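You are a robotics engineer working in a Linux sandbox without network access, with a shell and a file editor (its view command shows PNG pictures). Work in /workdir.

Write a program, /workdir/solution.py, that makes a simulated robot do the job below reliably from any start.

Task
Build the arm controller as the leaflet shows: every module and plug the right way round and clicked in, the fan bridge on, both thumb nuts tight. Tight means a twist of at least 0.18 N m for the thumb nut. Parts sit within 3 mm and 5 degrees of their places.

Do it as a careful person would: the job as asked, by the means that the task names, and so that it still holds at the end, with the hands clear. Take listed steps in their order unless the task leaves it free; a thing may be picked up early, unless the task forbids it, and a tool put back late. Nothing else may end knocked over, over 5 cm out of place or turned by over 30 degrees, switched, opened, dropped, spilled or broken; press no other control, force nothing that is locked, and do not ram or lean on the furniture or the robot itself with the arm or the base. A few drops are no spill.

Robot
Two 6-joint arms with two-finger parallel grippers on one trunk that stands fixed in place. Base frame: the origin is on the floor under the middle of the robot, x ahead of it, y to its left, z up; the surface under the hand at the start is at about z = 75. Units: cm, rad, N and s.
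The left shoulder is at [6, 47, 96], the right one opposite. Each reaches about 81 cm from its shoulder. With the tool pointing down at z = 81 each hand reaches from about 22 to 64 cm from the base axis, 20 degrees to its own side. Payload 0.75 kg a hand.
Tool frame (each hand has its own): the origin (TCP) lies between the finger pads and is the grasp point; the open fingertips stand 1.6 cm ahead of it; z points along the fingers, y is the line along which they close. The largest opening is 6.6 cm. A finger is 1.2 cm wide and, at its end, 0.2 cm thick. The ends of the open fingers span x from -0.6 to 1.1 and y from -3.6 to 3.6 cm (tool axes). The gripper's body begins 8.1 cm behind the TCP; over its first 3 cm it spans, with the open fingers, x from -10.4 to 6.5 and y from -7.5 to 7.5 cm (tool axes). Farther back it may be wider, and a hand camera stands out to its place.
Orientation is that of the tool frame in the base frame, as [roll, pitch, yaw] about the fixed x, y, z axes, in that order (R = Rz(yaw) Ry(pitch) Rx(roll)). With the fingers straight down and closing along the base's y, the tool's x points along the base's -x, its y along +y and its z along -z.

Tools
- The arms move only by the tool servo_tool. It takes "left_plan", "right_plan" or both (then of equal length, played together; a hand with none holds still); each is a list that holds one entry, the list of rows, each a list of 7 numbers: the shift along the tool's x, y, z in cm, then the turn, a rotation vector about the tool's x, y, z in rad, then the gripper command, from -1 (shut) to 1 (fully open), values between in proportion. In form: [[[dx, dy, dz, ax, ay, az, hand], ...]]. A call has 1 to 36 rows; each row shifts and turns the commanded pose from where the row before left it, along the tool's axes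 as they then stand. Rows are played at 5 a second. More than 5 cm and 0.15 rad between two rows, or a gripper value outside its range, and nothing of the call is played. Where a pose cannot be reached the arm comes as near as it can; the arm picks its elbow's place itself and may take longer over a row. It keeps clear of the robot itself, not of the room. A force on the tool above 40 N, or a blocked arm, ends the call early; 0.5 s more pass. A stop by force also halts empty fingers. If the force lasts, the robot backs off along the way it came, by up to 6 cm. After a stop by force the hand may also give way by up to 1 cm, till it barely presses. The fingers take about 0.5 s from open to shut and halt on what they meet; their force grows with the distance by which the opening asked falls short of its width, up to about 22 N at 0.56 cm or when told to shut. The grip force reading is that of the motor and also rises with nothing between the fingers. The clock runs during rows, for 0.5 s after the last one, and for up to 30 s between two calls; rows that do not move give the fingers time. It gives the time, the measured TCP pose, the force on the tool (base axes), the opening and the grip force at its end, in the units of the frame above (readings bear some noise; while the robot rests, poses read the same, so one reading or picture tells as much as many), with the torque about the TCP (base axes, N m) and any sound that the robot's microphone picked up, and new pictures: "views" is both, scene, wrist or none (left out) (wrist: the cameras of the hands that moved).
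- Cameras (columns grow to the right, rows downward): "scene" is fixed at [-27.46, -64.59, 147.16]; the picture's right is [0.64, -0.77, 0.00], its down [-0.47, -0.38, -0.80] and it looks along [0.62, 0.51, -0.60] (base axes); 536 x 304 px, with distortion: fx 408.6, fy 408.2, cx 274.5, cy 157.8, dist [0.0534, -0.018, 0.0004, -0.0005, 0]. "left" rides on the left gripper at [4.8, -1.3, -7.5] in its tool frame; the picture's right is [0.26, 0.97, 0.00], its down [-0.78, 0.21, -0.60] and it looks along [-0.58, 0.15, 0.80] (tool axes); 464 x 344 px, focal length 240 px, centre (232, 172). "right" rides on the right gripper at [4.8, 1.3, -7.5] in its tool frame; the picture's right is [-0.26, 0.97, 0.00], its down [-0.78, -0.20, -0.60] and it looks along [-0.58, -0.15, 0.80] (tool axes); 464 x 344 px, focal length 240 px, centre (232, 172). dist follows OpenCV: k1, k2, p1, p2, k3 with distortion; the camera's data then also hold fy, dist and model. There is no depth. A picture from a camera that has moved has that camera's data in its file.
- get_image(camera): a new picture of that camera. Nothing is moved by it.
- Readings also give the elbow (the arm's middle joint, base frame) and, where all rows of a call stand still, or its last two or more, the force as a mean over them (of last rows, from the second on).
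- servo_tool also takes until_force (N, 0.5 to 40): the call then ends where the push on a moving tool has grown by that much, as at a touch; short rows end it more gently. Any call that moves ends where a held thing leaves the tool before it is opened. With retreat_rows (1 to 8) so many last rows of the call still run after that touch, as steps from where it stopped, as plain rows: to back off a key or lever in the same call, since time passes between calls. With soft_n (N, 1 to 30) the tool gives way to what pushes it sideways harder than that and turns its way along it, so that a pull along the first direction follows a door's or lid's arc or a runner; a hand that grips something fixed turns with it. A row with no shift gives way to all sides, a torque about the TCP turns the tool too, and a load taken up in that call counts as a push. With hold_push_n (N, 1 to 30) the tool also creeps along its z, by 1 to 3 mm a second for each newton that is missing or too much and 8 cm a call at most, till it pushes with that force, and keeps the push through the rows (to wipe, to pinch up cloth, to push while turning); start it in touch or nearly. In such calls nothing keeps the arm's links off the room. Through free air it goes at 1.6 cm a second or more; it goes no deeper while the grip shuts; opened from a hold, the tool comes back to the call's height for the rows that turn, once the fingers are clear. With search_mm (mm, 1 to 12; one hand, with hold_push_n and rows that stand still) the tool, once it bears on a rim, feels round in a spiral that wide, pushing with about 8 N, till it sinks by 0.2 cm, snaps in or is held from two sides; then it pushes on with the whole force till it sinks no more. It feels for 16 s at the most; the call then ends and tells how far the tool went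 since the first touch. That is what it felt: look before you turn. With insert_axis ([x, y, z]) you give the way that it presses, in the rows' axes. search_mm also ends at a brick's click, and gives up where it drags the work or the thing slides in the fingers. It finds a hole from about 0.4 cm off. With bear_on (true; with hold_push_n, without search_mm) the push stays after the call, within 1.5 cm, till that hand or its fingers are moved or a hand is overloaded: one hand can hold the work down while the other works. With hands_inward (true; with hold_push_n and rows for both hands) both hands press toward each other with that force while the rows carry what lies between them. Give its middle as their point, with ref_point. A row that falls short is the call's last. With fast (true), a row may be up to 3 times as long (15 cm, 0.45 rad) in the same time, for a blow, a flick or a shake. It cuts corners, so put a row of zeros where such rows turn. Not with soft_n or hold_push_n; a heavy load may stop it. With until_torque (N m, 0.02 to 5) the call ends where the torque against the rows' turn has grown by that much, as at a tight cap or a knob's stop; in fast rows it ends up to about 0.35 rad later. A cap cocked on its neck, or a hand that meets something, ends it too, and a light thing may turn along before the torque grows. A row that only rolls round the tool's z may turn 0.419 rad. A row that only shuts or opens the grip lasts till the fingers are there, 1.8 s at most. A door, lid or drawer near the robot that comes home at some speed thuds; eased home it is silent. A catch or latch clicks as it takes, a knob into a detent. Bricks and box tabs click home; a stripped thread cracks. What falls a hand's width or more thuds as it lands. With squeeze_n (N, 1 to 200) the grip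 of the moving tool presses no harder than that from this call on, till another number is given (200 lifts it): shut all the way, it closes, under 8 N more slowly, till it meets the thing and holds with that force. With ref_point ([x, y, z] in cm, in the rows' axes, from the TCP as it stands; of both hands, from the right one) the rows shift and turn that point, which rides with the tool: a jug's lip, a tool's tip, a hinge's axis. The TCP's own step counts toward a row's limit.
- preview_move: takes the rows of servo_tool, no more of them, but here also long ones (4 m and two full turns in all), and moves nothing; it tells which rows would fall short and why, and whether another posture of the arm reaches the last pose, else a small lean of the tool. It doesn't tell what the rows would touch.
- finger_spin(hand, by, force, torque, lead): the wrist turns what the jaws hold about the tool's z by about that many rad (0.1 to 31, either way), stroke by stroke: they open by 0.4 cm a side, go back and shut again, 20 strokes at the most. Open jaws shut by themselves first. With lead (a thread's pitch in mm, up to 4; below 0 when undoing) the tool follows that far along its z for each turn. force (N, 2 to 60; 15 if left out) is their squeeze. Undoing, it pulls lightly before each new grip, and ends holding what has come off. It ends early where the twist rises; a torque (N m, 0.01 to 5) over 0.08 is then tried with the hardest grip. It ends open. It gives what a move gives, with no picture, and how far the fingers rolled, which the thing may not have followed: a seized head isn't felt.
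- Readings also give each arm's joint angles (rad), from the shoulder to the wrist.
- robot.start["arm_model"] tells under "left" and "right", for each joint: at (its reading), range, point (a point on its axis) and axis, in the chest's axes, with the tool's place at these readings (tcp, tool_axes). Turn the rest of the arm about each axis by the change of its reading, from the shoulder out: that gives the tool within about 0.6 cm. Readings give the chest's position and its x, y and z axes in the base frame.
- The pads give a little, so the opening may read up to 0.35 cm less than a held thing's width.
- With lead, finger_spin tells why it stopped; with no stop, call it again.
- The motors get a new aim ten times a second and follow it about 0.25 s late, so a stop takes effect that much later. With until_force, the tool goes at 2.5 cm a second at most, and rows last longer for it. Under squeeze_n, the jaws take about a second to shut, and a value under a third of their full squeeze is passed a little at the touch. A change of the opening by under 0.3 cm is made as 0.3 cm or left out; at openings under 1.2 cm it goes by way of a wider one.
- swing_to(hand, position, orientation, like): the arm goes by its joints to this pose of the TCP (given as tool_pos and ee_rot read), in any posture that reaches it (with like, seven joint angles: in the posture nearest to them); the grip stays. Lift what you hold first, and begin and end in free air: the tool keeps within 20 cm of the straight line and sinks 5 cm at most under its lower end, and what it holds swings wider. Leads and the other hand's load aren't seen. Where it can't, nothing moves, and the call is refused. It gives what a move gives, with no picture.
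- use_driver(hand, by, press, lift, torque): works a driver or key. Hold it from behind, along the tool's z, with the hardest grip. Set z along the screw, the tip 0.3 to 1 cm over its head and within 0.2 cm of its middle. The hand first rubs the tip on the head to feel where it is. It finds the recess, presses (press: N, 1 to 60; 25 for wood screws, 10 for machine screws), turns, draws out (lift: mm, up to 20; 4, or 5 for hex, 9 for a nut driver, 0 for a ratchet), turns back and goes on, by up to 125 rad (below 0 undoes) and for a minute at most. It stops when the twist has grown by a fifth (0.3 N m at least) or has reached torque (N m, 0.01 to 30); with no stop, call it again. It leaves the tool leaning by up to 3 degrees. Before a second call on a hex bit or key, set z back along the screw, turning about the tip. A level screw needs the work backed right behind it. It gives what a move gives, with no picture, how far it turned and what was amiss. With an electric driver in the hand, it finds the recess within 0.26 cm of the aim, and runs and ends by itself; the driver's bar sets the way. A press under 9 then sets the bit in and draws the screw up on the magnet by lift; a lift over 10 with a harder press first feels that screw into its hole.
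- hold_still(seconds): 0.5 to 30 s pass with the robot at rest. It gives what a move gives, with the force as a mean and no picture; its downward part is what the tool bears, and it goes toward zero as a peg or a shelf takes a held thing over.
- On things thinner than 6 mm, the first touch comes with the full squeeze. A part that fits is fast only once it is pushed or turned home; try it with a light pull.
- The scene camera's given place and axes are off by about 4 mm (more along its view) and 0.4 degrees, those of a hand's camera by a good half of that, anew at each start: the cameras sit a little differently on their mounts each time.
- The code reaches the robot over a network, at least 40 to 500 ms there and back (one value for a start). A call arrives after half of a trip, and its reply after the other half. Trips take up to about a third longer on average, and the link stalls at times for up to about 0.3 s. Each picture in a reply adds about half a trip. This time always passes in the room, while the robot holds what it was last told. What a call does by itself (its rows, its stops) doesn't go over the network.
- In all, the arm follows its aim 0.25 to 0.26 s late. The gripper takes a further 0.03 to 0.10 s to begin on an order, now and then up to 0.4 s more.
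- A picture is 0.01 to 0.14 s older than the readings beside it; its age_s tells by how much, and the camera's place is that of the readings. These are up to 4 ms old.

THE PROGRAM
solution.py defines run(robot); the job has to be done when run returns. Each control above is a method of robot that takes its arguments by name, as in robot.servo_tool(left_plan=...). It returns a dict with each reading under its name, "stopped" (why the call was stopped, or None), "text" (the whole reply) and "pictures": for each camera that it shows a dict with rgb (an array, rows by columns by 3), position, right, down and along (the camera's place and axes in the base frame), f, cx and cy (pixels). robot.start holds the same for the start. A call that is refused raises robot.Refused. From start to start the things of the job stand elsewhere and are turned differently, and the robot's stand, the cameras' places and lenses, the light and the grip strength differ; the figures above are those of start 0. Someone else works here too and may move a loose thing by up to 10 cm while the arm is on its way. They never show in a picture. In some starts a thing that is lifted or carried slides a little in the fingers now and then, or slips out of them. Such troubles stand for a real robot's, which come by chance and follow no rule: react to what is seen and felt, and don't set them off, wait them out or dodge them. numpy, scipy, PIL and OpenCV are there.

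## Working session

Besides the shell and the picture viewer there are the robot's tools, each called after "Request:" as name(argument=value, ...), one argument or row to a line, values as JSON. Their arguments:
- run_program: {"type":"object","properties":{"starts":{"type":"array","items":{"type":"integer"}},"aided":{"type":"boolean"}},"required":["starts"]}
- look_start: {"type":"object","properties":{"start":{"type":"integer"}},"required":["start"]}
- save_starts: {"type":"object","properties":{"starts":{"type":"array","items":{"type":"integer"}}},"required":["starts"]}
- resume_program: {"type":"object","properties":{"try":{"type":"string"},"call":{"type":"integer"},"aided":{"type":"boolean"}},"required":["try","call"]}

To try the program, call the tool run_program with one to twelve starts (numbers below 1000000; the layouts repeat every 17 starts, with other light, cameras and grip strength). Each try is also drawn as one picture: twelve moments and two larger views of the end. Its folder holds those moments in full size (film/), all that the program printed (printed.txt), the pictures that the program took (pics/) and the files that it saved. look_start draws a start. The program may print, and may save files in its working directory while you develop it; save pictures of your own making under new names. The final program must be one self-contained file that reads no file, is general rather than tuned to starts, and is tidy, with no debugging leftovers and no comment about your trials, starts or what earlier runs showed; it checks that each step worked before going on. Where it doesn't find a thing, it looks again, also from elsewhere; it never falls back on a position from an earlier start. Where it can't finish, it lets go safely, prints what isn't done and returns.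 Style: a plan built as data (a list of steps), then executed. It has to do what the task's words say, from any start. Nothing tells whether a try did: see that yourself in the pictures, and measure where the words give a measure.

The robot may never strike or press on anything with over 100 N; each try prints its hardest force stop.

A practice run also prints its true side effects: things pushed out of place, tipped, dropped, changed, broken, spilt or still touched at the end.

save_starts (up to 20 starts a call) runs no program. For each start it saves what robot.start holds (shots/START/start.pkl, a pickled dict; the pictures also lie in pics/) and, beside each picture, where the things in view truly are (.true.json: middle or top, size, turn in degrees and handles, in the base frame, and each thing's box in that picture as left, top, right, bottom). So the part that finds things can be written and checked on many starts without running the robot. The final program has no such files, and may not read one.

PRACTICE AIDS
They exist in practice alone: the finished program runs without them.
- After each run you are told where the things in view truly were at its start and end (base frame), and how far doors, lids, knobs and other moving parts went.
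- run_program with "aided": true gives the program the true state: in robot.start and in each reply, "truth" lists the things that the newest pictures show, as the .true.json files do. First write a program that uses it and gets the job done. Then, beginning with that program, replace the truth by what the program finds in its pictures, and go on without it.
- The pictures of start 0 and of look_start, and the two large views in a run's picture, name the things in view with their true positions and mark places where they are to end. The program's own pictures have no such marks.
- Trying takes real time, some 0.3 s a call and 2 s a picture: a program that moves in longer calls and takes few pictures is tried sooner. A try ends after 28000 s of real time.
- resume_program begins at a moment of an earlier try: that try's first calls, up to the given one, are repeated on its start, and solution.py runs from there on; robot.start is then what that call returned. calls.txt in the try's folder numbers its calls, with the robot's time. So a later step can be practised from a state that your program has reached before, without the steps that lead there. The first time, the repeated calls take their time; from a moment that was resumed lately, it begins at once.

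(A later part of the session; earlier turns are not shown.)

```bash
cd /workdir && cat src/f_arm.py src/g_bench.py
```

```text
# ---------------------------------------------------------------- arms that learn where they truly are

FULL_OPENING = 6.6
TOUCH = 7.0                                       # N; the joints' friction alone reads less
FAULT_DOUBT = spreads(*[0.025] * 6, 0.01, 0.01, 0.15, 0.15, 0.5, *[0.08] * 3, *[0.005] * 3)
PLAY = spreads(0.07, 0.07, 0.05, 0.004, 0.004, 0.003)


class Setback(Exception):
    """Something did not go as planned; the step is taken up again from what can be seen."""


class Calibration:
    """A Kalman filter over the faults of both arms and the board's x, y and heading.

    An arm's faults are its joints' offsets, the sag of two joints, its stand's place and its camera's seat.
    """

    FAULTS = {'left': slice(3, 20), 'right': slice(20, 37)}

    def __init__(self):
        self.state = np.zeros(37)
        self.doubt = block_diag(spreads(4, 4, 0.2), FAULT_DOUBT, FAULT_DOUBT)

    @property
    def pose(self):
        return self.board_pose(self.state)

    def place_board(self, position, yaw):
        self.state[:3] = *position[:2], yaw
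        self.doubt[:3], self.doubt[:, :3] = 0, 0
        self.doubt[:3, :3] = spreads(3, 3, 0.15)

    def board_pose(self, state):
        return shift(state[0], state[1], TABLE + TRAY_FLOOR) @ turn(z=state[2])

    def true_pose(self, hand, read, state):
        faults, q = state[self.FAULTS[hand]], joint_angles(hand, read)
        lever = norm((read[:3, 3] - SHOULDER[hand])[:2]) / 50 - 1
        q += faults[:6] + (0, faults[6] * lever, faults[7] * np.cos(q[1] + q[2]), 0, 0, 0)
        return shift(*faults[8:11]) @ tool_pose(hand, q) @ from_vector(faults[11:])

    def on_board(self, arm, state):
        return inverse(self.board_pose(state)) @ self.true_pose(arm.name, arm.read, state)

    def expected_error(self, arm):
        """Covariance of the tool's pose on the board, in the tool's axes, and how that pose depends on the state."""
        back = inverse(self.on_board(arm, self.state))
        slopes = np.stack([to_vector(back @ self.on_board(arm, self.state + 1e-5 * step)) * 1e5
                           for step in np.eye(len(self.state))], 1)
        return slopes @ self.doubt @ slopes.T + PLAY, slopes

    def learn(self, arm, seen, doubt_left):
        """Take in that a picture shows the tool at this pose on the board."""
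        expected, slopes = self.expected_error(arm)
        gain = self.doubt @ slopes.T @ np.linalg.inv(expected)
        self.state = self.state + gain @ to_vector(inverse(self.on_board(arm, self.state)) @ seen)
        self.doubt = self.doubt + gain @ (doubt_left - expected) @ gain.T
        self.doubt[3:, 3:] += 2e-4 * block_diag(FAULT_DOUBT, FAULT_DOUBT)
        arm.slack = inverse(self.on_board(arm, self.state)) @ seen

    def board_was_touched(self):
        self.doubt[:3, :3] += spreads(0.2, 0.2, 0.015)


class Arm:
    def __init__(self, robot, name, calibration):
        self.robot, self.name, self.calibration = robot, name, calibration
        self.slack, self.load, self.clicked, self.parked = np.eye(4), None, False, False
        self.note(robot.start)
        self.opening, self.aim = self.width, self.read
        picture = robot.start['pictures'][name]
        axes = Rotation.from_matrix(np.stack([picture['right'], picture['down'], picture['along']], 1)).as_matrix()
        self.mount = inverse(self.read) @ frame(picture['position'], axes)
        self.mount = shift(*camera_offset([(View(picture, self.mount), self.width)])) @ self.mount

    def note(self, reply):
        self.read = frame(reply[f'{self.name}_tool_pos'], Rotation.from_euler('xyz', reply[f'{self.name}_ee_rot']).as_matrix())
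        self.width = reply[f'{self.name}_width']
        self.force = np.array(reply.get(f'{self.name}_mean force', reply[f'{self.name}_ft_force']))
        self.twist = reply[f'{self.name}_ft_torque'][2]
        self.clicked |= any(line.startswith('heard') and ('snap' in line or 'click' in line)
                            for line in reply['text'].splitlines())

    @property
    def pose(self):
        return self.calibration.true_pose(self.name, self.read, self.calibration.state) @ self.slack

    @property
    def angles(self):
        return joint_angles(self.name, self.read)

    def reading_at(self, goal, rounds=4):
        read = goal
        for _ in range(rounds):
            read = read @ inverse(self.calibration.true_pose(self.name, read, self.calibration.state) @ self.slack) @ goal
        return read

    def angles_at(self, goal):
        """The joints' angles for a true pose; None if it is out of reach."""
        q = joint_angles(self.name, goal) - self.calibration.state[Calibration.FAULTS[self.name]][:6]
        return q if (LOWEST_ANGLES < q).all() and (q < HIGHEST_ANGLES).all() else None

    def within_reach(self, pose):
        inward = unit((SHOULDER[self.name] - pose[:3, 3]) * (1, 1, 0))
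        return next((near for near in (shift(*inward * way) @ pose for way in range(20)) if self.angles_at(near) is not None), pose)

    def fingers(self):
        return [Body(FINGERS[side], self.pose @ shift(y=side * self.width / 2)) for side in (-1, 1)]

    def vantage(self, target, distance, roll=0.0):
        """How far the tool must lean, and its pose, for the camera to show target clear of the fingers."""
        sight = self.mount[:3, 3] + distance * self.mount[:3, :3] @ unit((0, -0.3, 1))
        axis = unit(np.cross((0, 0, -1), target - SHOULDER[self.name]))
        for lean in np.arange(0, 0.91, 0.1):
            pose = shift(*target) @ turn(*lean * axis) @ turn(z=roll) @ POINTING_DOWN @ shift(*-sight)
            q = self.angles_at(pose)
            if q is not None and q[2] > 0.8:
                return lean, pose
        return np.inf, None

    def picture(self):
        self.slack = np.eye(4)
        return View(self.robot.get_image(camera=self.name)['pictures'][self.name], self.pose @ self.mount)

    def play(self, rows, **options):
        """Play rows with the jaws as last ordered; returns why they were stopped, if they were."""
        grip = float(np.clip(2 * self.opening / FULL_OPENING - 1, -1, 1))
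        for first in range(0, len(rows), 36):
            plan = [[*map(float, row), grip] for row in rows[first:first + 36]]
            reply = self.robot.servo_tool(**{f'{self.name}_plan': [plan]}, **options)
            self.note(reply)
            if self.load and self.width < 0.4:
                raise Setback(f'the {self.load.name} slipped out of the fingers')
            if reply['stopped']:
                self.aim = self.read
                return reply['stopped']
        return None

    def move(self, *goals, stride=3.0, straight=True):
        """Move through free air by way of these true poses."""
        aims = [self.read] + [self.reading_at(goal) for goal in goals]
        rows = [row for a, b in zip(aims, aims[1:])
                for row in [*rows_along(path(self.name, a, b, stride, straight)), np.zeros(6)]]
        stopped = self.play(rows, **({'until_force': 15.0} if stride < 0.6 else {}))
        self.aim = self.read
        if stopped:
            raise Setback(f'the {self.name} arm was stopped: {stopped}')

    def nudge(self, motion, still=1):
        """Add a small motion, in the tool's axes, to the command, which then may lie beyond what the tool touches."""
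        self.aim = self.aim @ motion
        count = int(norm(motion[:3, 3]) / 0.4) + 1
        return self.play([to_vector(motion) / count] * count + [np.zeros(6)] * still)

    def relax(self):
        """Take back all that the command lies beyond the tool."""
        self.nudge(inverse(self.aim) @ self.read, still=2)

    def lean(self, force):
        """Add this force to the tool's push, by giving each joint the lead that its share of it takes."""
        q = self.angles
        levers = np.array([tool_pose(self.name, q + 1e-4 * step)[:3, 3] - tool_pose(self.name, q)[:3, 3] for step in np.eye(6)]) * 100
        return self.nudge(inverse(tool_pose(self.name, q)) @ tool_pose(self.name, q + levers @ force / JOINT_STIFFNESS), still=2)

    def jaws(self, opening):
        self.opening = min(opening, FULL_OPENING)
        self.play(np.zeros((3, 6)))

    def rise(self, height):
        """Go straight up; the shoulder's friction may take a second go."""
        goal = shift(z=height) @ self.pose
        for _ in range(3):
            if goal[2, 3] - self.pose[2, 3] < 0.3 * min(height, 2.0):
                break
            self.move(shift(z=0.6) @ goal, stride=2.0)

    def approach(self, goal):
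        for _ in range(3):
            self.move(goal, stride=1.0)
            if norm((self.pose - goal)[:3, 3]) < 0.3:
                break

    def press(self, limit):
        """Lean on what the tool touches, giving way sideways, till it clicks or the push reaches limit."""
        for _ in range(int(limit / 2.5)):
            if self.clicked or self.force[2] >= limit:
                break
            self.lean((*np.clip(0.4 * self.force[:2], -2, 2), -4.0))

    def ease(self, goal, points, gate, depth, tolerance=0.055):
        """Sink onto goal in small steps, with these points of the tool centred before they pass the height gate.

        It ends at a touch, a click or depth under goal. Returns the height that is left over goal.
        """
        targets = apply(goal, points)
        for _ in range(45):
            errors = targets - apply(self.pose, points)
            error, yaw = errors.mean(0), heading(goal @ inverse(self.pose))
            height, centred = -error[2], np.linalg.norm(errors[:, :2], axis=1).max() < tolerance
            through = height < gate - 0.15
            if self.clicked or self.force[2] > TOUCH or (height < 0.07 - depth and (centred or through)):
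                break
            sink = np.clip(height + depth, 0, 0.2) if centred or through else np.clip(height - gate - 0.2, 0, 0.25)
            error, yaw = (error * 0, 0) if through else (0.7 * np.clip(error, -0.4, 0.4), 0.6 * yaw)
            self.nudge(inverse(self.pose) @ frame(self.pose[:3, 3] + (*error[:2], -sink), about_z(yaw) @ self.pose[:3, :3]))
        return float((apply(self.pose, points) - targets)[:, 2].mean())

    def roll(self, angle, point, advance=0.0, **options):
        """Turn about the line along the tool's z through point, and follow that line by advance."""
        count = int(abs(angle) / 0.14) + 1
        stopped = self.play([[0, 0, advance / count, 0, 0, angle / count]] * count, ref_point=[*map(float, point)], **options)
        if not stopped:
            self.aim = self.aim @ shift(*point) @ turn(z=angle) @ shift(*-np.array(point)) @ shift(z=advance)
        return stopped

    def unroll(self, angle):
        """Roll the open hand quickly till its last joint has this angle."""
        way = angle - self.angles[5]
        count = int(abs(way) / 0.4) + 1
        self.play([[0, 0, 0, 0, 0, way / count]] * count + [np.zeros(6)])
        self.aim = self.read

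    def centre(self, goal, point):
        """Bring a point of the tool to where goal has it, in small steps."""
        for _ in range(10):
            error = apply(goal, point) - apply(self.pose, point)
            if norm(error[:2]) < 0.06 and abs(error[2]) < 0.15:
                break
            self.nudge(inverse(self.pose) @ shift(*0.7 * np.clip(error, -0.4, 0.4)) @ self.pose)
        self.aim = self.read

    def wring(self, point, reading):
        """Roll on in small steps; returns whether the twist came up to this reading."""
        for _ in range(12):
            self.roll(0.08, point)
            if abs(self.twist) >= reading:
                return True
        return False


# ---------------------------------------------------------------- what lies where

FLOOR = TABLE + TRAY_FLOOR
SAFE_HEIGHT, TRANSIT_HEIGHT = 108.0, FLOOR + 9.8  # of the tool: over all that stands near, and over the board
LYING_DOUBT = spreads(0.35, 0.35, 0.05, 0.003, 0.003, 0.12)
Sighting = namedtuple('Sighting', 'score share pose')


class Thing:
    """Its pose counts from its carrier's: a hand, the calibration (which has the board's pose) or nothing."""

    def __init__(self, kind):
        self.kind, self.name, self.shape = kind, kind.name, kind.shape
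        self.lose()

    def lose(self):
        self.carrier, self.local, self.known = None, None, False

    def put(self, pose, carrier=None):
        self.carrier, self.local, self.known = carrier, inverse(carrier.pose) @ pose if carrier else pose, True

    @property
    def pose(self):
        return self.carrier.pose @ self.local if self.carrier else self.local

    @property
    def body(self):
        return Body(self.shape, self.pose)

    @property
    def lying(self):
        return self.known and self.carrier is None


def gap(points, thing):
    """How near these points come to a thing when they are lowered from above."""
    local, (low, high) = apply(inverse(thing.pose), points)[:, None], thing.shape.boxes.transpose(1, 0, 2)
    beyond = np.maximum(np.maximum((low - local) * (1, 1, 0), local - high), 0)
    return float(np.sqrt((beyond ** 2).sum(2).min()))


def patches(view, mask, height):
    """The patches of a mask, largest first, each as points on the plane at that height."""
    count, labels, stats, _ = cv2.connectedComponentsWithStats(cv2.morphologyEx(
        mask.astype(np.uint8), cv2.MORPH_OPEN, np.ones((3, 3), np.uint8)))
    order = 1 + np.argsort(-stats[1:, cv2.CC_STAT_AREA])
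    return [view.on_plane(np.argwhere(labels == i)[:, ::-1], height) for i in order if stats[i, cv2.CC_STAT_AREA] > 300]


def outline(points):
    """Middle, size (short side first) and heading of the short side of the least rectangle round the points."""
    middle, size, angle = cv2.minAreaRect(points[:, :2].astype(np.float32))
    return np.array(middle), np.sort(size), np.radians(angle + 90 * (size[0] > size[1]))


class Bench:
    def __init__(self, robot):
        self.calibration = Calibration()
        self.arms = [Arm(robot, name, self.calibration) for name in SHOULDER]
        self.board, self.tray = (Thing(Kind(name, 1, 1, shape, []))
                                 for name, shape in (('board', board_shape()), ('tray', tray_shape())))
        self.parts = [Thing(kind) for kind in KIT for _ in range(kind.count)]
        self.focus = np.r_[np.mean([arm.read[:2, 3] for arm in self.arms], 0), FLOOR]
        self.calibrated, self.search_margin = [], 0

    def bodies(self, arm, without=()):
        things = [self.tray, self.board] + self.parts
        floor = [] if self.tray.known else [Body(BARE_FLOOR, shift(*self.focus))]
        return [thing.body for thing in things if thing.known and thing not in without] + floor + arm.fingers()

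    def things_near(self, point, distance):
        return [thing for thing in [self.tray, self.board] + self.parts
                if thing.known and norm((thing.pose[:3, 3] - point)[:2]) < thing.shape.radius + distance]

    # -------- getting about

    def use(self, arm):
        """Have this arm, and only this one, over the work."""
        for other in self.arms:
            if other is not arm:
                self.park(other)
        if arm.parked:
            arm.move(self.perch(arm), straight=False)
            arm.parked = False

    def perch(self, arm):
        outward = (self.focus if self.board.known else arm.pose[:3, 3]) - SHOULDER[arm.name]
        place = SHOULDER[arm.name][:2] + unit(outward[:2]) * min(norm(outward[:2]), 45.0)
        return shift(*place, SAFE_HEIGHT) @ turn(z=np.arctan2(outward[1], outward[0])) @ POINTING_DOWN

    def park(self, arm):
        if not arm.parked:
            self.travel(arm, self.perch(arm))
            arm.move(tool_pose(arm.name, PARKING_ANGLES[arm.name]), straight=False)
            arm.parked = True

    def travel(self, arm, goal):
        """Go up, across and down to goal; any large turn of the hand is made over the middle of the tray."""
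        arm.rise(TRANSIT_HEIGHT - arm.pose[2, 3])
        above = shift(z=max(0.0, TRANSIT_HEIGHT - goal[2, 3])) @ goal
        ways = []
        if self.tray.known and norm(to_vector(inverse(arm.pose) @ goal)[3:]) > 0.3:
            for pose in (arm.pose, above):
                x, y, z = apply(inverse(self.tray.pose), pose[:3, 3])
                inner = apply(self.tray.pose, (np.clip(x, -4, 4), np.clip(y, -12, 12), z))
                if norm(inner - pose[:3, 3]) > 2:
                    ways.append(arm.within_reach(frame(inner, pose[:3, :3])))
        arm.move(*ways, *([above, goal] if goal[2, 3] < TRANSIT_HEIGHT else [goal]))

    def look_at(self, target, distance, roll=0.0, arm=None):
        """Look at target with the given arm, else with the one that is better placed; None if it is out of reach."""
        arm = arm or min(self.arms, key=lambda arm: arm.vantage(target, distance, roll)[0] + 0.35 * arm.parked)
        if self.board.known:
            self.calibrate(arm)
        pose = arm.vantage(target, distance, roll)[1]
        if pose is None:
            return None
        self.use(arm)
        self.travel(arm, pose)
        return self.look(arm)

    # -------- the board and the tray

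    def look(self, arm):
        """Take a picture and learn from the board, if it is in it, where the hand is."""
        view = arm.picture()
        view.arm, view.shows_board = arm, self.board.known and self.register(arm, view)
        return view

    def fit_board(self, arm, view):
        built = [thing for thing in [self.board] + self.parts if thing.carrier is self.calibration]
        doubt = self.calibration.expected_error(arm)[0]
        scales = (2.0, 1.2, 0.7, 0.7) if arm in self.calibrated else (4.0, 3.0, 2.0, 1.2, 0.7, 0.7)
        return locate(view, self.bodies(arm, built), [thing.body for thing in built], arm.pose, doubt, scales)

    def register(self, arm, view):
        fit = self.fit_board(arm, view)
        if fit.agreement > 0.55:
            self.calibration.learn(arm, inverse(fit.motion @ self.board.pose) @ arm.pose, fit.doubt)
            view.pose = arm.pose @ arm.mount
        return fit.agreement > 0.55

    def find_board(self):
        self.board.lose()
        targets = [self.focus + (x, y, 0) for y in (0, 18, -18) for x in (0, -12, 12)]
        for _ in range(14):
            view = targets and self.look_at(targets.pop(0), 33.0)
            if not view:
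                continue
            red, green, blue = blur(view.image, 1.5).transpose(2, 0, 1)
            for points in patches(view, (green > 1.35 * red) & (green > 1.12 * blue) & (green > 25), FLOOR + PCB_TOP)[:2]:
                middle, size, yaw = outline(points)
                if np.abs(size / PCB_SIZE - 1).max() < 0.2 and self.try_board(view, middle, yaw):
                    self.focus = self.board.pose[:3, 3]
                    return
                if size.max() < 1.3 * PCB_SIZE.max() and size.prod() > 25 and norm(middle - view.on_plane((232, 80), FLOOR)[:2]) > 2:
                    targets.insert(0, np.r_[middle, FLOOR])
        raise Setback('the board is nowhere to be seen')

    def try_board(self, view, middle, yaw):
        def agreement(yaw):
            self.calibration.place_board(middle, yaw)
            self.board.put(self.calibration.pose, self.calibration)
            return self.fit_board(view.arm, view).agreement

        agreement(max((yaw, wrap(yaw + np.pi)), key=agreement))
        if not self.register(view.arm, view):
            self.board.lose()
        return self.board.known

    def calibrate(self, arm):
        """Look at the board from three sides, once for each arm."""
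        if arm in self.calibrated:
            return
        self.use(arm)
        seen = 0
        for distance, roll in ((30.0, 0.0), (22.0, 1.1), (22.0, -1.1)):
            pose = arm.vantage(self.focus, distance, roll)[1]
            if pose is not None:
                self.travel(arm, pose)
                seen += self.look(arm).shows_board
        if seen < 2:
            self.board.lose()
            raise Setback(f'the {arm.name} hand does not see the board')
        self.calibrated.append(arm)

    def find_tray(self):
        """Gather the tray's blue from views round the board till it has the tray's size."""
        views, blue_points = [], []
        for distance, roll in ((30.0, 0.0), (36.0, 0.5), (36.0, -0.5)):
            for y in (0, 17, -17):
                view = self.look_at(apply(self.board.pose, (0, y, 0)), distance, roll)
                if view:
                    views.append(view)
                    red, green, blue = blur(view.image, 1.5).transpose(2, 0, 1)
                    for points in patches(view, (blue > 1.3 * red) & (green > 1.17 * red) & (blue > 1.06 * green) & (blue > 60), FLOOR):
                        distances = np.linalg.norm(points - self.focus, axis=1)
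                        blue_points += [points] * bool(distances.min() < 16 and distances.max() < 40)
            middle, size, yaw = outline(np.vstack(blue_points + [self.focus]))
            if np.abs(size - TRAY_SIZE).max() < 3.5:
                self.tray.put(shift(*middle, TABLE) @ turn(z=yaw))
                return views
        raise Setback('the tray is not to be made out')

    # -------- the loose parts

    def judge(self, view, others, body, doubt):
        """Fit a part's model to the picture; the score is above 0.6 for a good likeness."""
        origin = body.pose @ shift(*body.shape.middle)
        fit = locate(view, others, [body], origin, doubt, (1.5, 1.0, 0.7, 0.7))
        body = Body(body.shape, fit.motion @ body.pose)
        share, off_tint = appraise(view, others, body)
        score = (matches(view, others, [body], 1).max() + fit.agreement) / 2 - max(0.0, off_tint - 0.1)
        return Sighting(score, share, body.pose)

    def follow(self, view, part, least_share=0.7):
        """Correct a lying part's pose if the view should show it; lose the part if it is not there."""
        others, sight = self.bodies(view.arm, [part]), part.pose[:3, 3] - view.pose[:3, 3]
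        if norm(sight) < 38 and unit(sight)[2] < -0.6 and appraise(view, others, part.body)[0] > least_share:
            seen = self.judge(view, others, part.body, LYING_DOUBT)
            if seen.score > 0.42:
                part.put(seen.pose)
            else:
                part.lose()

    def ground(self, point):
        """The height of what is under a point."""
        on_tray = (np.abs(apply(inverse(self.tray.pose), point)[:2]) < TRAY_SIZE / 2).all()
        return FLOOR if on_tray else TABLE

    def identify(self, view, place):
        """The kind of part that best explains what is seen at a place, and the sighting."""
        others, best = self.bodies(view.arm), (None, Sighting(0.0, 0.0, None))
        for kind in KIT:
            start = shift(*place) @ turn(z=heading(self.board.pose))
            share, off_tint = appraise(view, others, Body(kind.shape, start))
            if share < 0.4 or off_tint > 0.55:
                continue
            steps = 4 * int(np.ceil(1.75 * kind.shape.radius))
            yaws = np.arange(steps // kind.symmetry if kind.symmetry else 1) * 2 * np.pi / steps
            trials = [(*search(view, others, [Body(kind.shape, pose)], pose, spreads(0.4, 0.4, 0, 0, 0, 0)), pose)
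                      for pose in (start @ turn(z=yaw) for yaw in yaws)]
            motion, _, pose = max(trials, key=lambda trial: trial[1])
            seen = self.judge(view, others, Body(kind.shape, pose @ from_vector(motion)), spreads(0.2, 0.2, 0.02, 0.002, 0.002, 0.2))
            if seen.share > 0.65 and seen.score > best[1].score:
                best = kind, seen
        return best

    def take_stock(self, view):
        """Follow the lying parts, and seek the missing ones in the spots of the picture that nothing explains."""
        for part in self.parts:
            if part.lying:
                self.follow(view, part)
        for pixel in odd_spots(view, self.bodies(view.arm)):
            missing = [part for part in self.parts if not part.known]
            if not missing:
                break
            place = view.on_plane(pixel, FLOOR + 1.2)
            place[2] = self.ground(place)
            outside = np.abs(apply(inverse(self.tray.pose), place)[:2]) - TRAY_SIZE / 2
            taken = any(gap(place[None], part) < 0.3 for part in self.parts + [self.board] if part.known and part.carrier is not view.arm)
            if outside.max() < self.search_margin and not taken:
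                kind, seen = self.identify(view, place)
                part = next((part for part in missing if part.kind is kind), None)
                if part and seen.score > 0.62:
                    part.put(seen.pose)

    def find_parts(self, wanted):
        """Look over the tray, and then beside it, from one place after another till these parts are known."""
        vantages = [(x, y, distance, roll, margin)
                    for x, distance, roll, margin in ((0, 30, 0, 0), (5, 26, 0.5, 0), (-5, 26, -0.5, 10), (0, 30, -1.0, 10), (0, 30, 1.0, 10))
                    for y in (0, 16, -16)]
        for x, y, distance, roll, self.search_margin in vantages:
            if all(part.known for part in wanted):
                break
            view = self.look_at(apply(self.tray.pose, (x, y, TRAY_FLOOR)), distance, roll)
            if view:
                self.take_stock(view)
        self.search_margin = 0

    def survey(self, wanted):
        """See to it that the board, the tray and these parts are known."""
        if not self.board.known:
            self.find_board()
        if not self.tray.known:
            for view in self.find_tray():
                self.take_stock(view)
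        self.find_parts(wanted)
```

```bash
cd /workdir && cat src/h_grasp.py src/i_steps.py src/j_plan.py hooks.py build.py
```

```text
# ---------------------------------------------------------------- choosing a hand and a grip

Hold = namedtuple('Hold', 'arm grip width tilt')  # grip is the tool's pose in the part's axes
TILTS = (0.0, 0.12, -0.12, 0.24, -0.24, 0.36, -0.36, 0.47, -0.47)
PICK_PLAY, RELEASE_PLAY = 1.4, 0.8                # how much wider than the part the jaws open
PLATFORM = (19.0, 83.2)                           # front and top of the robot's own deck
BOARD_MARKS = np.array([(x, y, PCB_TOP) for x in np.linspace(-5, 5, 6) for y in np.linspace(-8, 8, 9)])
FERRY_STRAIN, OFF_TRAY_STRAIN = 6.0, 5.0


def hand_points(opening):
    """Points on the outside of the fingers, the gripper's body and the wrist, in the tool's axes."""
    points = [(x, y, -8.1) for x in (-10.4, -2, 6.5) for y in (-7.5, 0, 7.5)]
    points += [(4.5 * np.cos(angle), 4.5 * np.sin(angle), -HAND) for angle in np.arange(8) * np.pi / 4]
    for side, finger in FINGERS.items():
        shank = np.linspace(finger.points[4:8], finger.points[:4], 20)
        middles = (shank + np.roll(shank, 1, 1)) / 2
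        points += list(np.vstack([*shank, *middles, finger.points[8:]]) + (0, side * opening / 2, 0))
    return np.array(points)


def holds(arms, kind):
    tip = FINGERTIP if kind.symmetry else FINGERTIP * (0, 0, 1)
    return [Hold(arm, shift(*point) @ turn(z=np.radians(angle + flip)) @ POINTING_DOWN @ turn(y=tilt) @ shift(*-tip), width, tilt)
            for arm in arms for point, angle, width in kind.grips for flip in (0, 180) for tilt in TILTS]


def strain(bench, part, hold, pose, play):
    """How awkward it is to hold a part at this pose: by stretch, tilt, crowding and reaching past the tray's ends."""
    tool = pose @ hold.grip
    q = hold.arm.angles_at(tool)
    if q is None:
        return np.inf
    points = apply(tool, hand_points(hold.width + play))
    low = points[points[:, 2] < FLOOR + 8]
    room = min(gap(low, thing) for thing in bench.things_near(tool[:3, 3], 8.0) if thing is not part)
    room = min(room, np.linalg.norm(np.maximum(points[:, ::2] - PLATFORM, 0), axis=1).min())
    overhang = np.abs(apply(inverse(bench.tray.pose), points)[:, 1]).max() - TRAY_SIZE[1] / 2 - 0.5
    excesses = np.array([(1.0 - q[2]) / 0.3, abs(hold.tilt) / 0.3, (0.5 - room) / 0.1, overhang])
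    return float((np.maximum(excesses, 0) ** 2).sum())


def seat_strain(bench, part, hold, seat):
    """Strain at a seat on the board, where the camera should see the board and a nut needs room to roll."""
    tool = bench.board.pose @ seat @ hold.grip
    roll = joint_angles(hold.arm.name, tool)[5]
    if not part.kind.symmetry and (hold.tilt or roll > 0.5):
        return np.inf
    x, y, z = apply(inverse(tool @ hold.arm.mount) @ bench.board.pose, BOARD_MARKS).T
    in_sight = ((np.abs(x) < 0.9 * z) & (y > -0.7 * z) & (y < -0.2 * z)).sum()
    return (strain(bench, part, hold, bench.board.pose @ seat, RELEASE_PLAY) + 4 * np.exp(-in_sight / 5)
            + (0 if part.kind.symmetry else 0.2 * (roll + np.pi)))


def free_spots(bench, part):
    """Poses where a part may be laid down, on the tray or just in front of it."""
    rim = np.array([(x, y, 0.5) for x in np.linspace(part.shape.low[0], part.shape.high[0], 4)
                    for y in np.linspace(part.shape.low[1], part.shape.high[1], 12)])
    for x in np.arange(-13.5, 13.6, 1.5):
        for y in np.arange(-22.5, 22.6, 1.5):
            place = apply(bench.tray.pose, (x, y, 0))
            spot = shift(*place[:2], bench.ground(place)) @ turn(z=heading(bench.board.pose))
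            beyond = (np.abs(apply(inverse(bench.tray.pose) @ spot, rim)[:, :2]) - TRAY_SIZE / 2).max(1)
            in_front = beyond.min() > 1 and PLATFORM[0] + 8 < place[0] < bench.tray.pose[0, 3]
            others = [thing for thing in bench.things_near(place, part.shape.radius + 1) if thing not in (part, bench.tray)]
            if (beyond.max() < -1 or in_front) and all(gap(apply(spot, rim), thing) > 0.7 for thing in others):
                yield spot


Route = namedtuple('Route', 'strain part hold seat spot')


def best_route(bench, part, seats):
    """The best way to bring a part to one of these seats: at once, or first to a spot where it is taken anew."""
    options = holds(bench.arms, part.kind)
    picks = np.array([strain(bench, part, hold, part.pose, PICK_PLAY) + hold.arm.parked for hold in options])
    places = np.array([[seat_strain(bench, part, hold, seat) for seat in seats] for hold in options])
    place = places.min(1)
    i = np.argmin(picks + place)
    best = Route(picks[i] + place[i], part, options[i], seats[places[i].argmin()], None)

    def cheapest(strains, spot, play, limit):
        choice = None
        for i in np.argsort(strains):
            if strains[i] >= limit:
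                break
            total = strains[i] + strain(bench, part, options[i], spot, play)
            if total < limit:
                limit, choice = total, options[i]
        return limit, choice

    if best.strain > picks.min() + place.min() + FERRY_STRAIN:
        for spot in free_spots(bench, part):
            detour = FERRY_STRAIN + (OFF_TRAY_STRAIN if spot[2, 3] < FLOOR else 0)
            onward, second = cheapest(place + detour, spot, PICK_PLAY, best.strain - picks.min())
            total, first = cheapest(picks + onward, spot, RELEASE_PLAY, best.strain if second else 0)
            if first:
                best = Route(total, part, first, None, spot)
    return best


# ---------------------------------------------------------------- handling a part

IN_HAND_DOUBT = spreads(0.15, 0.08, 0.08, 0.02, 0.06, 0.03)
SOCKET_DEPTH, NUT_START, NUT_HOME = 0.6, 5.57, 5.04
GRIP_PUSH, FINGERTIP_PUSH = 25.0, 36.0
ROLL_LIMIT, TIGHT_READING = 2.7, 0.26


def offset(pose, other):
    """How far a pose lies from another sideways and upward, and by what angle."""
    way = to_vector(inverse(other) @ pose)
    return norm(way[:2]), way[2], norm(way[3:])


def check_way_round(bench, view, part):
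    """Try a lying part's model turned the other ways round, and keep what fits best."""
    if part.kind.symmetry:
        others = bench.bodies(view.arm, [part])
        turns = np.arange(4 // part.kind.symmetry) * np.pi / 2
        part.put(max(bench.judge(view, others, Body(part.shape, part.pose @ turn(z=yaw)), LYING_DOUBT) for yaw in turns).pose)


def pick_up(bench, part, hold):
    arm = hold.arm
    bench.calibrate(arm)
    bench.use(arm)
    arm.opening, planned = min(hold.width + PICK_PLAY, FULL_OPENING), part.pose
    gate = part.shape.high[2] - apply(hold.grip, FINGERTIP)[2]
    bench.travel(arm, shift(z=gate + 3.0) @ part.pose @ hold.grip)
    for height in (3.0, 0.6):
        arm.approach(shift(z=gate + height) @ part.pose @ hold.grip)
        view = bench.look(arm)
        bench.follow(view, part, 0.25)
        if height > 1:
            if part.known:
                check_way_round(bench, view, part)
            bench.take_stock(view)
        if not part.known or (np.array(offset(part.pose, planned)) > (1.5, 1.0, 0.4)).any():
            raise Setback(f'the {part.name} no longer lies as it did')
    arm.clicked = False
    if arm.ease(part.pose @ hold.grip, [FINGERTIP], gate, 0.0, 0.12) > 0.3:
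        raise Setback(f'the fingers do not get down beside the {part.name}')
    astray = to_vector(inverse(part.pose @ hold.grip) @ arm.pose) * (1, 0, 1, 0, 1, 0)
    arm.jaws(0.0)
    if not -0.7 < arm.width - hold.width < 1.0:
        raise Setback(f'the fingers missed the {part.name}')
    part.put(arm.pose @ inverse(hold.grip @ from_vector(astray)), arm)
    arm.load = part


def look_in_hand(bench, arm):
    """Learn where the hand is and how its load sits in it. Returns whether the board was seen."""
    view, part = bench.look(arm), arm.load
    fit = locate(view, bench.bodies(arm, [part]), [part.body], arm.pose @ shift(*FINGERTIP), IN_HAND_DOUBT)
    part.put(fit.motion @ part.pose, arm)
    return view.shows_board


def let_go(arm, play=RELEASE_PLAY):
    part, arm.load = arm.load, None
    arm.relax()
    if part:
        part.put(part.pose)
    arm.jaws(arm.width + play)


def lay_down(bench, arm, spot):
    part = arm.load
    bench.travel(arm, shift(z=3.0) @ spot @ inverse(part.local))
    look_in_hand(bench, arm)
    arm.approach(shift(z=0.8) @ spot @ inverse(part.local))
    arm.clicked = False
    arm.ease(spot @ inverse(part.local), [part.local[:3, 3]], 0.3, 0.5, 0.2)
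    let_go(arm)
    part.put(shift(*part.pose[:2, 3], spot[2, 3]) @ turn(z=heading(part.pose)))
    arm.rise(3.0)


def fetch(bench, name, seats):
    """Get a part of this name into a hand that can bring it to one of the seats. Returns that hand and that seat."""
    parts = [part for part in bench.parts if part.name == name and part.carrier is not bench.calibration]
    for _ in range(3):
        bench.survey(parts)
        routes = [best_route(bench, part, seats) for part in parts if part.known]
        route = min(routes, key=lambda route: route.strain, default=None)
        if route is None or not np.isfinite(route.strain):
            raise Setback(f'no {name} is to be found within reach')
        pick_up(bench, route.part, route.hold)
        if route.spot is None:
            return route.hold.arm, route.seat
        lay_down(bench, route.hold.arm, route.spot)
    raise Setback(f'no grip brings the {name} to its place')


def enter(bench, arm, seat, gate, marks):
    """Lower the load onto its seat; marks are its points that must be centred before they pass the height gate."""
    part = arm.load

    def goal(height=0.0):
        return shift(z=height) @ bench.board.pose @ seat @ inverse(part.local)

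    bench.travel(arm, goal(gate + 2.5))
    for miss in ((0, 0), (0, 0), (0.07, 0), (-0.07, 0), (0, 0.07), (0, -0.07)):
        for height in (2.0, 0.6):
            arm.approach(goal(gate + height))
            if not look_in_hand(bench, arm):
                bench.board.lose()
                raise Setback('the board is not where it was')
            if arm.angles_at(goal()) is None:
                raise Setback(f'the {part.name} has shifted too far in the fingers')
        arm.clicked = False
        height = arm.ease(shift(*miss) @ goal(), apply(part.local, marks), gate, 0.3)
        bench.calibration.board_was_touched()
        if height < gate - 0.2 or arm.clicked:
            return
        arm.relax()
        arm.rise(1.5)
    raise Setback(f'the {part.name} does not go in')


def inspect(bench, arm, part, seat, doubt):
    """Look at a part on the board and fix it there. Returns its offset from the seat."""
    view = bench.look(arm)
    seen = bench.judge(view, bench.bodies(arm, [part]), Body(part.shape, bench.board.pose @ seat), doubt)
    if seen.score < 0.42:
        part.lose()
        raise Setback(f'the {part.name} is not to be seen in its place')
    part.put(seen.pose, bench.calibration)
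    return offset(part.local, seat)


def push_on_top(bench, arm, part):
    """Press a part that stands in its socket with the shut fingertips."""
    grip = inverse(part.pose) @ arm.pose
    point = (*part.kind.grips[0][0][:2], part.shape.high[2])
    goal = part.pose @ frame(point, grip[:3, :3]) @ shift(*-FINGERTIP)
    arm.jaws(0.0)
    arm.approach(shift(z=0.8) @ goal)
    arm.clicked = False
    arm.ease(goal, [FINGERTIP], 0.0, 0.6, 0.1)
    arm.press(FINGERTIP_PUSH)
    arm.relax()
    bench.calibration.board_was_touched()
    arm.rise(2.5)


# ---------------------------------------------------------------- the steps

def look_over_kit(bench):
    bench.survey(bench.parts)


def plug_in(bench, name, socket):
    x, y, size_x, size_y = SOCKETS[socket]
    arm, seat = fetch(bench, name, [shift(x, y, PCB_TOP)])
    part = arm.load
    enter(bench, arm, seat, SOCKET_DEPTH, [(0, -size_y / 2, 0), (0, size_y / 2, 0)])
    arm.press(GRIP_PUSH)
    let_go(arm)
    arm.rise(3.0)
    doubt = spreads(0.05, 0.05, 0.3, 0.03, 0.03, 0.03)
    aside, up, angle = inspect(bench, arm, part, seat, doubt)
    clicked = arm.clicked
    if not clicked or up > 0.25:
        push_on_top(bench, arm, part)
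        clicked |= arm.clicked
        aside, up, angle = inspect(bench, arm, part, seat, doubt)
    if not clicked or aside > 0.25 or up > 0.25 or angle > 0.09:
        part.put(part.pose @ turn(z=np.pi * (part.kind.symmetry == 2)))
        raise Setback(f'the {name} has not clicked home')


def lay_on_studs(bench, name):
    studs = np.array(list(STUDS.values()))
    arm, seat = fetch(bench, name, [shift(*studs.mean(0), POST_TOP)])
    part = arm.load
    enter(bench, arm, seat, STUD_TOP - POST_TOP, np.c_[studs - studs.mean(0), (0, 0)])
    let_go(arm)
    arm.rise(4.0)
    aside, up, angle = inspect(bench, arm, part, seat, spreads(0.15, 0.15, 0.4, 0.03, 0.03, 0.02))
    if aside > 0.25 or up > 0.3 or angle > 0.05:
        part.put(part.pose)
        raise Setback(f'the {name} does not lie flat on its posts')


def take_nut_anew(bench, arm, nut, stud):
    """Let go, roll the hand back and take the nut on the tool's axis. Returns the nut's height."""
    let_go(arm, 1.2)
    nut.put(shift(*stud, np.clip(apply(inverse(bench.board.pose), nut.pose[:3, 3])[2], NUT_HOME, NUT_START)))
    seat = nut.local
    arm.unroll(-ROLL_LIMIT)
    bench.calibration.board_was_touched()
    inspect(bench, arm, nut, seat, spreads(0.04, 0.04, 0.2, 0.01, 0.01, 0.001))
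    goal = nut.pose @ shift(*nut.kind.grips[0][0]) @ turn(z=heading(inverse(nut.pose) @ arm.pose @ POINTING_DOWN))
    goal = goal @ POINTING_DOWN @ shift(z=-FINGERTIP[2])
    arm.centre(goal, (0, 0, FINGERTIP[2]))
    arm.jaws(0.0)
    height = nut.local[2, 3]
    nut.put(nut.pose, arm)
    arm.load = nut
    return height


def screw_on(bench, name, stud):
    seats = [shift(*STUDS[stud], NUT_START) @ turn(z=yaw) for yaw in np.arange(8) * np.pi / 4]
    arm, seat = fetch(bench, name, seats)
    nut = arm.load
    enter(bench, arm, seat, STUD_TOP - NUT_START, [(0, 0, 0)])
    for stroke in range(16):
        arm.clicked = False
        if stroke < 2:
            arm.press(10.0)
        stopped = arm.roll(ROLL_LIMIT - arm.angles[5], nut.local[:3, 3], until_torque=0.14)
        height = take_nut_anew(bench, arm, nut, STUDS[stud])
        if stopped and height < NUT_HOME + 0.25 and arm.wring(nut.local[:3, 3], TIGHT_READING):
            let_go(arm)
            arm.rise(4.0)
            inspect(bench, arm, nut, shift(*STUDS[stud], NUT_HOME), spreads(0.04, 0.04, 0.2, 0.01, 0.01, 0.001))
            return
    raise Setback(f'the {name} does not come tight')


# ---------------------------------------------------------------- the job

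PLAN = [
    ('looking over the kit', look_over_kit),
    ('the processor', plug_in, 'processor', 'processor'),
    ('the regulator', plug_in, 'regulator', 'regulator'),
    ('the relay', plug_in, 'relay', 'relay'),
    ('the BASE driver', plug_in, 'red driver', 'BASE'),
    ('the LIFT driver', plug_in, 'yellow driver', 'LIFT'),
    ('the GRIP driver', plug_in, 'white driver', 'GRIP'),
    ('the inner terminal plug', plug_in, 'terminal plug', 'inner terminal'),
    ('the outer terminal plug', plug_in, 'terminal plug', 'outer terminal'),
    ('the fan bridge', lay_on_studs, 'fan bridge'),
    ('the first thumb nut', screw_on, 'thumb nut', 'first stud'),
    ('the second thumb nut', screw_on, 'thumb nut', 'second stud'),
]
ATTEMPTS = 6


def free_hands(bench):
    """Lay down what a hand still holds, and lift the hand clear."""
    for arm in bench.arms:
        part = arm.load
        if part and arm.width < 0.4:
            arm.load = None
            part.lose()
        elif part:
            arm.relax()
            hold = Hold(arm, inverse(part.local), arm.width, 0.0)
            lay_down(bench, arm, min(free_spots(bench, part), key=lambda spot: strain(bench, part, hold, spot, PICK_PLAY)))
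        if not arm.parked:
            let_go(arm)
            arm.rise(TRANSIT_HEIGHT - arm.pose[2, 3])


def carry_out(bench, action, arguments):
    for attempt in range(ATTEMPTS):
        try:
            if attempt:
                free_hands(bench)
            action(bench, *arguments)
            return True
        except Setback as setback:
            print(f'setback: {setback}')
    return False


def run(robot):
    bench = Bench(robot)
    to_do = list(PLAN)
    while to_do and carry_out(bench, to_do[0][1], to_do[0][2:]):
        to_do.pop(0)
    if to_do:
        free_hands(bench)
    for arm in bench.arms:
        bench.park(arm)
    print('not done: ' + ', '.join(step[0] for step in to_do) if to_do else 'the controller is built')


# ================================================================ development hooks
import pickle as _pk, time as _tm, sys as _sys
np.set_printoptions(precision=2, suppress=True, linewidth=200)
_LOG = open('log.txt', 'w', buffering=1); _V = []; _S = dict(bench=None, calls=0, t=0)
def _p(*a): print(*a, file=_LOG)
def _vec(T): v = to_vector(T); return np.r_[v[:3] * 10, np.degrees(v[3:])].round(1)
def _wrap(owner, name, after=None, before=None):
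    f = owner[name] if isinstance(owner, dict) else getattr(owner, name)
    def g(*a, **k):
        s = before(*a, **k) if before else None
        r = f(*a, **k)
        if after: after(r, s, *a, **k)
        return r
    owner.__setitem__(name, g) if isinstance(owner, dict) else setattr(owner, name, g)
def _looked(v, s, b, arm):
    _V.append(dict(rgb=v.image.astype(np.uint8), f=v.focal, c=v.centre, pose=v.pose, tool=arm.pose, w=arm.width, arm=arm.name, board=b.calibration.pose,
                   things=[(t.name, t.pose if t.known else None) for t in [b.tray, b.board] + b.parts]))
    _S['view'] = v
def _refresh(*a, **k):
    b = _S['bench']
    if _V: _V[-1]['things'] = [(t.name, t.pose if t.known else None) for t in [b.tray, b.board] + b.parts]
def _noted(r, s, arm, reply):
    _S['t'] = reply.get('time_s', 0); _S['calls'] += 1
    x = [l for l in reply['text'].split('\n') if not l.startswith(('left_', 'right_', 'chest', 'time')) and l.strip()]
    if x and reply is not arm.robot.start: _p('      !', _S['calls'], x, 'F', arm.force, 'T', arm.twist)
_G = globals()
_wrap(Bench, '__init__', lambda r, s, b, robot: _S.update(bench=b))
_wrap(Bench, 'look', _looked)
_wrap(Bench, 'fit_board', lambda r, s, b, arm, v: _p('  look %d %s board %.2f' % (len(_V), arm.name, r.agreement), _vec(inverse(arm.pose) @ r.motion @ arm.pose), 'sd', (np.sqrt(np.diag(r.doubt)) * [10, 10, 10, 57, 57, 57]).round(1)[:3]))
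_wrap(Bench, 'judge', lambda r, s, b, v, o, body, d: _S.update(score=r.score, share=r.share))
_wrap(Bench, 'follow', lambda r, s, b, v, part, *a: (a or not part.known) and (_p('    follow', part.name, '%.2f %.2f' % (_S.get('score', 0), _S.get('share', 0)), _vec(inverse(s) @ part.pose) if part.known else 'LOST'), _refresh()), lambda b, v, part, *a: part.pose)
_wrap(Bench, 'take_stock', lambda r, s, b, v: ([_p('    found', p.name, _vec(inverse(b.board.pose) @ p.pose)) for p in s if p.known], _refresh()), lambda b, v: [p for p in b.parts if not p.known])
_wrap(_G, 'check_way_round', lambda r, s, b, v, part: abs(heading(inverse(s) @ part.pose)) > .3 and _p('    TURNED', part.name, _vec(inverse(s) @ part.pose)), lambda b, v, part: part.pose)
_wrap(_G, 'pick_up', lambda r, s, b, part, h: _p('  holds w %.2f' % h.arm.width, _vec(h.grip @ part.local)),
      lambda b, part, h: _p('pick', part.name, h.arm.name, 'yaw %.0f tilt %.2f' % (np.degrees(heading(h.grip @ turn(y=-h.tilt) @ POINTING_DOWN)), h.tilt), 'at', part.pose[:3, 3], 'call', _S['calls']) or _S.update(grip=h.grip))
_wrap(_G, 'best_route', lambda r, s, b, part, seats: _p('  route', part.name, '%.1f' % r.strain, r.hold.arm.name, 'spot' if r.spot is not None else '', '' if r.spot is None else r.spot[:2, 3], '%.1fs' % (_tm.process_time() - s)), lambda *a: _tm.process_time())
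_wrap(_G, 'look_in_hand', lambda r, s, b, arm: (_p('    in hand', _vec(_S['grip'] @ arm.load.local)), _refresh()))
_wrap(_G, 'inspect', lambda r, s, b, arm, part, seat, d: (_p('    inspect', part.name, '%.2f %.2f' % (_S['score'], _S['share']), _vec(inverse(seat) @ part.local)), _refresh()))
_wrap(Arm, 'note', _noted)
_wrap(Arm, 'ease', lambda r, s, arm, goal, pts, *a: _p('    ease %d steps, left %.2f' % (_S['calls'] - s, r), ((apply(arm.pose, pts) - apply(goal, pts)).mean(0)[:2] * 10).round(1), 'F', arm.force), lambda *a: _S['calls'])
_wrap(Arm, 'press', lambda r, s, arm, l: _p('    press %d steps' % (_S['calls'] - s[0]), 'click' if arm.clicked else 'NO CLICK', 'F', arm.force, 'moved', ((arm.pose - s[1])[:3, 3] * 10).round(1)), lambda arm, l: (_S['calls'], arm.pose))
_wrap(Arm, 'roll', lambda r, s, arm, angle, *a, **k: _p('    roll %.2f -> %.2f T %.3f' % (s[0], arm.angles[5], arm.twist), 'F', arm.force, 'w', arm.width, 'moved', ((arm.pose - s[1])[:3, 3] * 10).round(1)), lambda arm, *a, **k: (arm.angles[5], arm.pose))
_wrap(_G, 'carry_out', None, lambda b, action, args: _p('==', action.__name__, args, 't %.0f' % _S['t']))
_print, _run = print, run
def print(*a, **k):
    _print(*a, **k)
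    if not k: _print('##', *a, file=_LOG)
def run(robot):
    try: _run(robot)
    finally: _pk.dump(_V, open('log.pkl', 'wb')); _print('cpu %.0f' % _tm.process_time(), 'looks', len(_V))
import glob,sys
text=''.join(open(f).read() for f in sorted(glob.glob('/workdir/src/*.py')))
if 'final' not in sys.argv: text+=open('/workdir/hooks.py').read()
for extra in sys.argv[1:]:
    if extra.endswith('.py'): text+=open(extra).read()
compile(text,'solution.py','exec'); open('/workdir/solution.py','w').write(text)
```

```bash
cd /workdir && python3 build.py && cat dev.py m.py ed.py lib.py && ls
```

```text
from lib import *
import pickle,time,copy
def overlay(v,bodies,window=None,z=2,gamma=0.7):
    if window is None: window=(np.array([0,0]),v.size)
    im=cv2.resize((255*(v.crop(window)/255.)**gamma).astype(np.uint8),None,fx=z,fy=z,interpolation=cv2.INTER_CUBIC)
    w=View.__new__(View); w.__dict__.update(v.__dict__); w.focal=v.focal*z; w.centre=(v.centre+.5)*z-.5
    D=Drawing(w,bodies,(window[0]*z,window[1]*z),1); L=np.where(D.near>0,D.label,-1)
    e=np.zeros(L.shape,bool); e[1:]|=L[1:]!=L[:-1]; e[:,1:]|=L[:,1:]!=L[:,:-1]
    im[e]=(im[e]*0.45+np.array([255,0,255])*0.55).astype(np.uint8)
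    return im
def vec(T): v=to_vector(T); return np.r_[v[:3]*10,np.degrees(v[3:])]
def load(run):
    out=[]
    for d in pickle.load(open(f'/workdir/runs/{run}/log.pkl','rb')):
        v=View(dict(rgb=d['rgb'],f=d['f'],cx=d['c'][0]+.5,cy=d['c'][1]+.5),d['pose']); v.d=d; out.append(v)
    return out
import sys,cv2,glob
from mont import mont
# m.py out cols crop(x0,y0,x1,y1|-) scale files...
out,cols,crop,scale=sys.argv[1:5]; fs=sys.argv[5:]
ims=[cv2.imread(f)[...,::-1] for f in fs]
if crop!='-':
    x0,y0,x1,y1=map(int,crop.split(',')); ims=[i[y0:y1,x0:x1] for i in ims]
mont(ims,int(cols),out,float(scale),[f.split('/')[-1][:-4] for f in fs])
def sub(f,a,b):
    f=f if f.startswith('/') else '/workdir/src/'+f
    s=open(f).read(); assert s.count(a)==1,(f,s.count(a),a); open(f,'w').write(s.replace(a,b))
import glob
for _f in sorted(glob.glob('/workdir/src/[a-y]_*.py')): exec(compile(open(_f).read(),_f,'exec'))
np.set_printoptions(precision=2,suppress=True,linewidth=200)
P.json
__pycache__
build.py
bundle.log
bundle.py
d_vision_old.py
data.py
dev.py
ed.py
fake.py
fing.npy
fing.py
head0.py
hooks.py
kin0.py
lib.py
m.py
models_dev.py
mont.py
old
pics
poses.pkl
runs
scene_dev.py
shots
solution.py
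src
start0
t1.py
t2.py
t3.py
t4.py
t5.py
t6.py
t7.py
up.py
v
```

Request:
run_program(
  starts=[6],
)

```text
start 6: the program ran to its end; ended at 2001 s after 994 calls; force stops 0; side effects: none; picture: runs/025_start6/film.png
truly, at the start (base frame, cm): fan bridge middle [43.2, 20.0, 76.2], turned -90.0 degrees; processor module middle [41.5, 38.0, 76.3], turned -90.0 degrees; regulator module middle [42.5, 6.0, 76.4], turned -90.0 degrees; relay middle [42.5, -1.0, 76.6], turned -90.0 degrees; driver module middle [35.0, 33.5, 76.5], turned -90.0 degrees; driver module middle [35.0, 40.5, 76.5], turned -90.0 degrees; driver module middle [28.5, 33.5, 76.5], turned -90.0 degrees; terminal plug middle [28.0, 6.5, 76.5], turned -90.0 degrees; terminal plug middle [28.0, -0.5, 76.5], turned -90.0 degrees; thumb nut middle [35.2, 6.5, 76.1], turned -90.0 degrees; thumb nut middle [35.2, -0.5, 76.1], turned -90.0 degrees; controller board middle [32.7, 20.0, 78.4], turned -90.0 degrees; antistatic work tray middle [35.5, 20.0, 75.5], turned -90.0 degrees; controller leaflet middle [39.5, -29.5, 88.3], turned -101.0 degrees; motor power cord middle [56.3, 39.2, 75.8]; table tennis ball middle [63.7, -3.0, 81.6], turned -90.0 degrees
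truly, at the end (base frame, cm): fan bridge middle [33.4, 20.0, 80.8], turned -90.0 degrees; relay middle [36.3, 13.4, 78.3], turned -91.0 degrees; driver module middle [30.2, 25.4, 78.2], turned -89.0 degrees; driver module middle [30.2, 21.7, 78.2], turned -90.0 degrees; driver module middle [30.2, 18.0, 78.2], turned -89.0 degrees; terminal plug middle [31.9, 14.4, 78.2], turned -90.0 degrees; terminal plug middle [28.4, 13.7, 78.2], turned -91.0 degrees; thumb nut middle [33.5, 27.8, 81.1], turned 5.0 degrees; thumb nut middle [28.2, 3.0, 76.1], turned -69.0 degrees; controller leaflet middle [39.5, -29.5, 88.3], turned -101.0 degrees; table tennis ball middle [59.8, -38.0, 77.4], turned -90.0 degrees; table tennis ball middle [61.5, -29.5, 77.4], turned -90.0 degrees; motor power cord middle [56.3, 39.2, 75.8]; controller board middle [32.7, 20.0, 78.4], turned -90.0 degrees; ball tray middle [61.0, -34.0, 76.4], turned -90.0 degrees; antistatic work tray middle [35.5, 20.0, 75.5], turned -90.0 degrees
truly, parts that move: bench power switch turns from -10 (shut) to 10 (open) degrees: 10 at the start, 10 to 10 on the way, 10 at the end
setback: the white driver does not go in
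setback: the thumb nut slipped out of the fingers
setback: the thumb nut is not to be seen in its place
setback: the thumb nut does not go in
setback: the thumb nut slipped out of the fingers
setback: the thumb nut does not go in
setback: the thumb nut slipped out of the fingers
not done: the first thumb nut, the second thumb nut
cpu 680 looks 172
```

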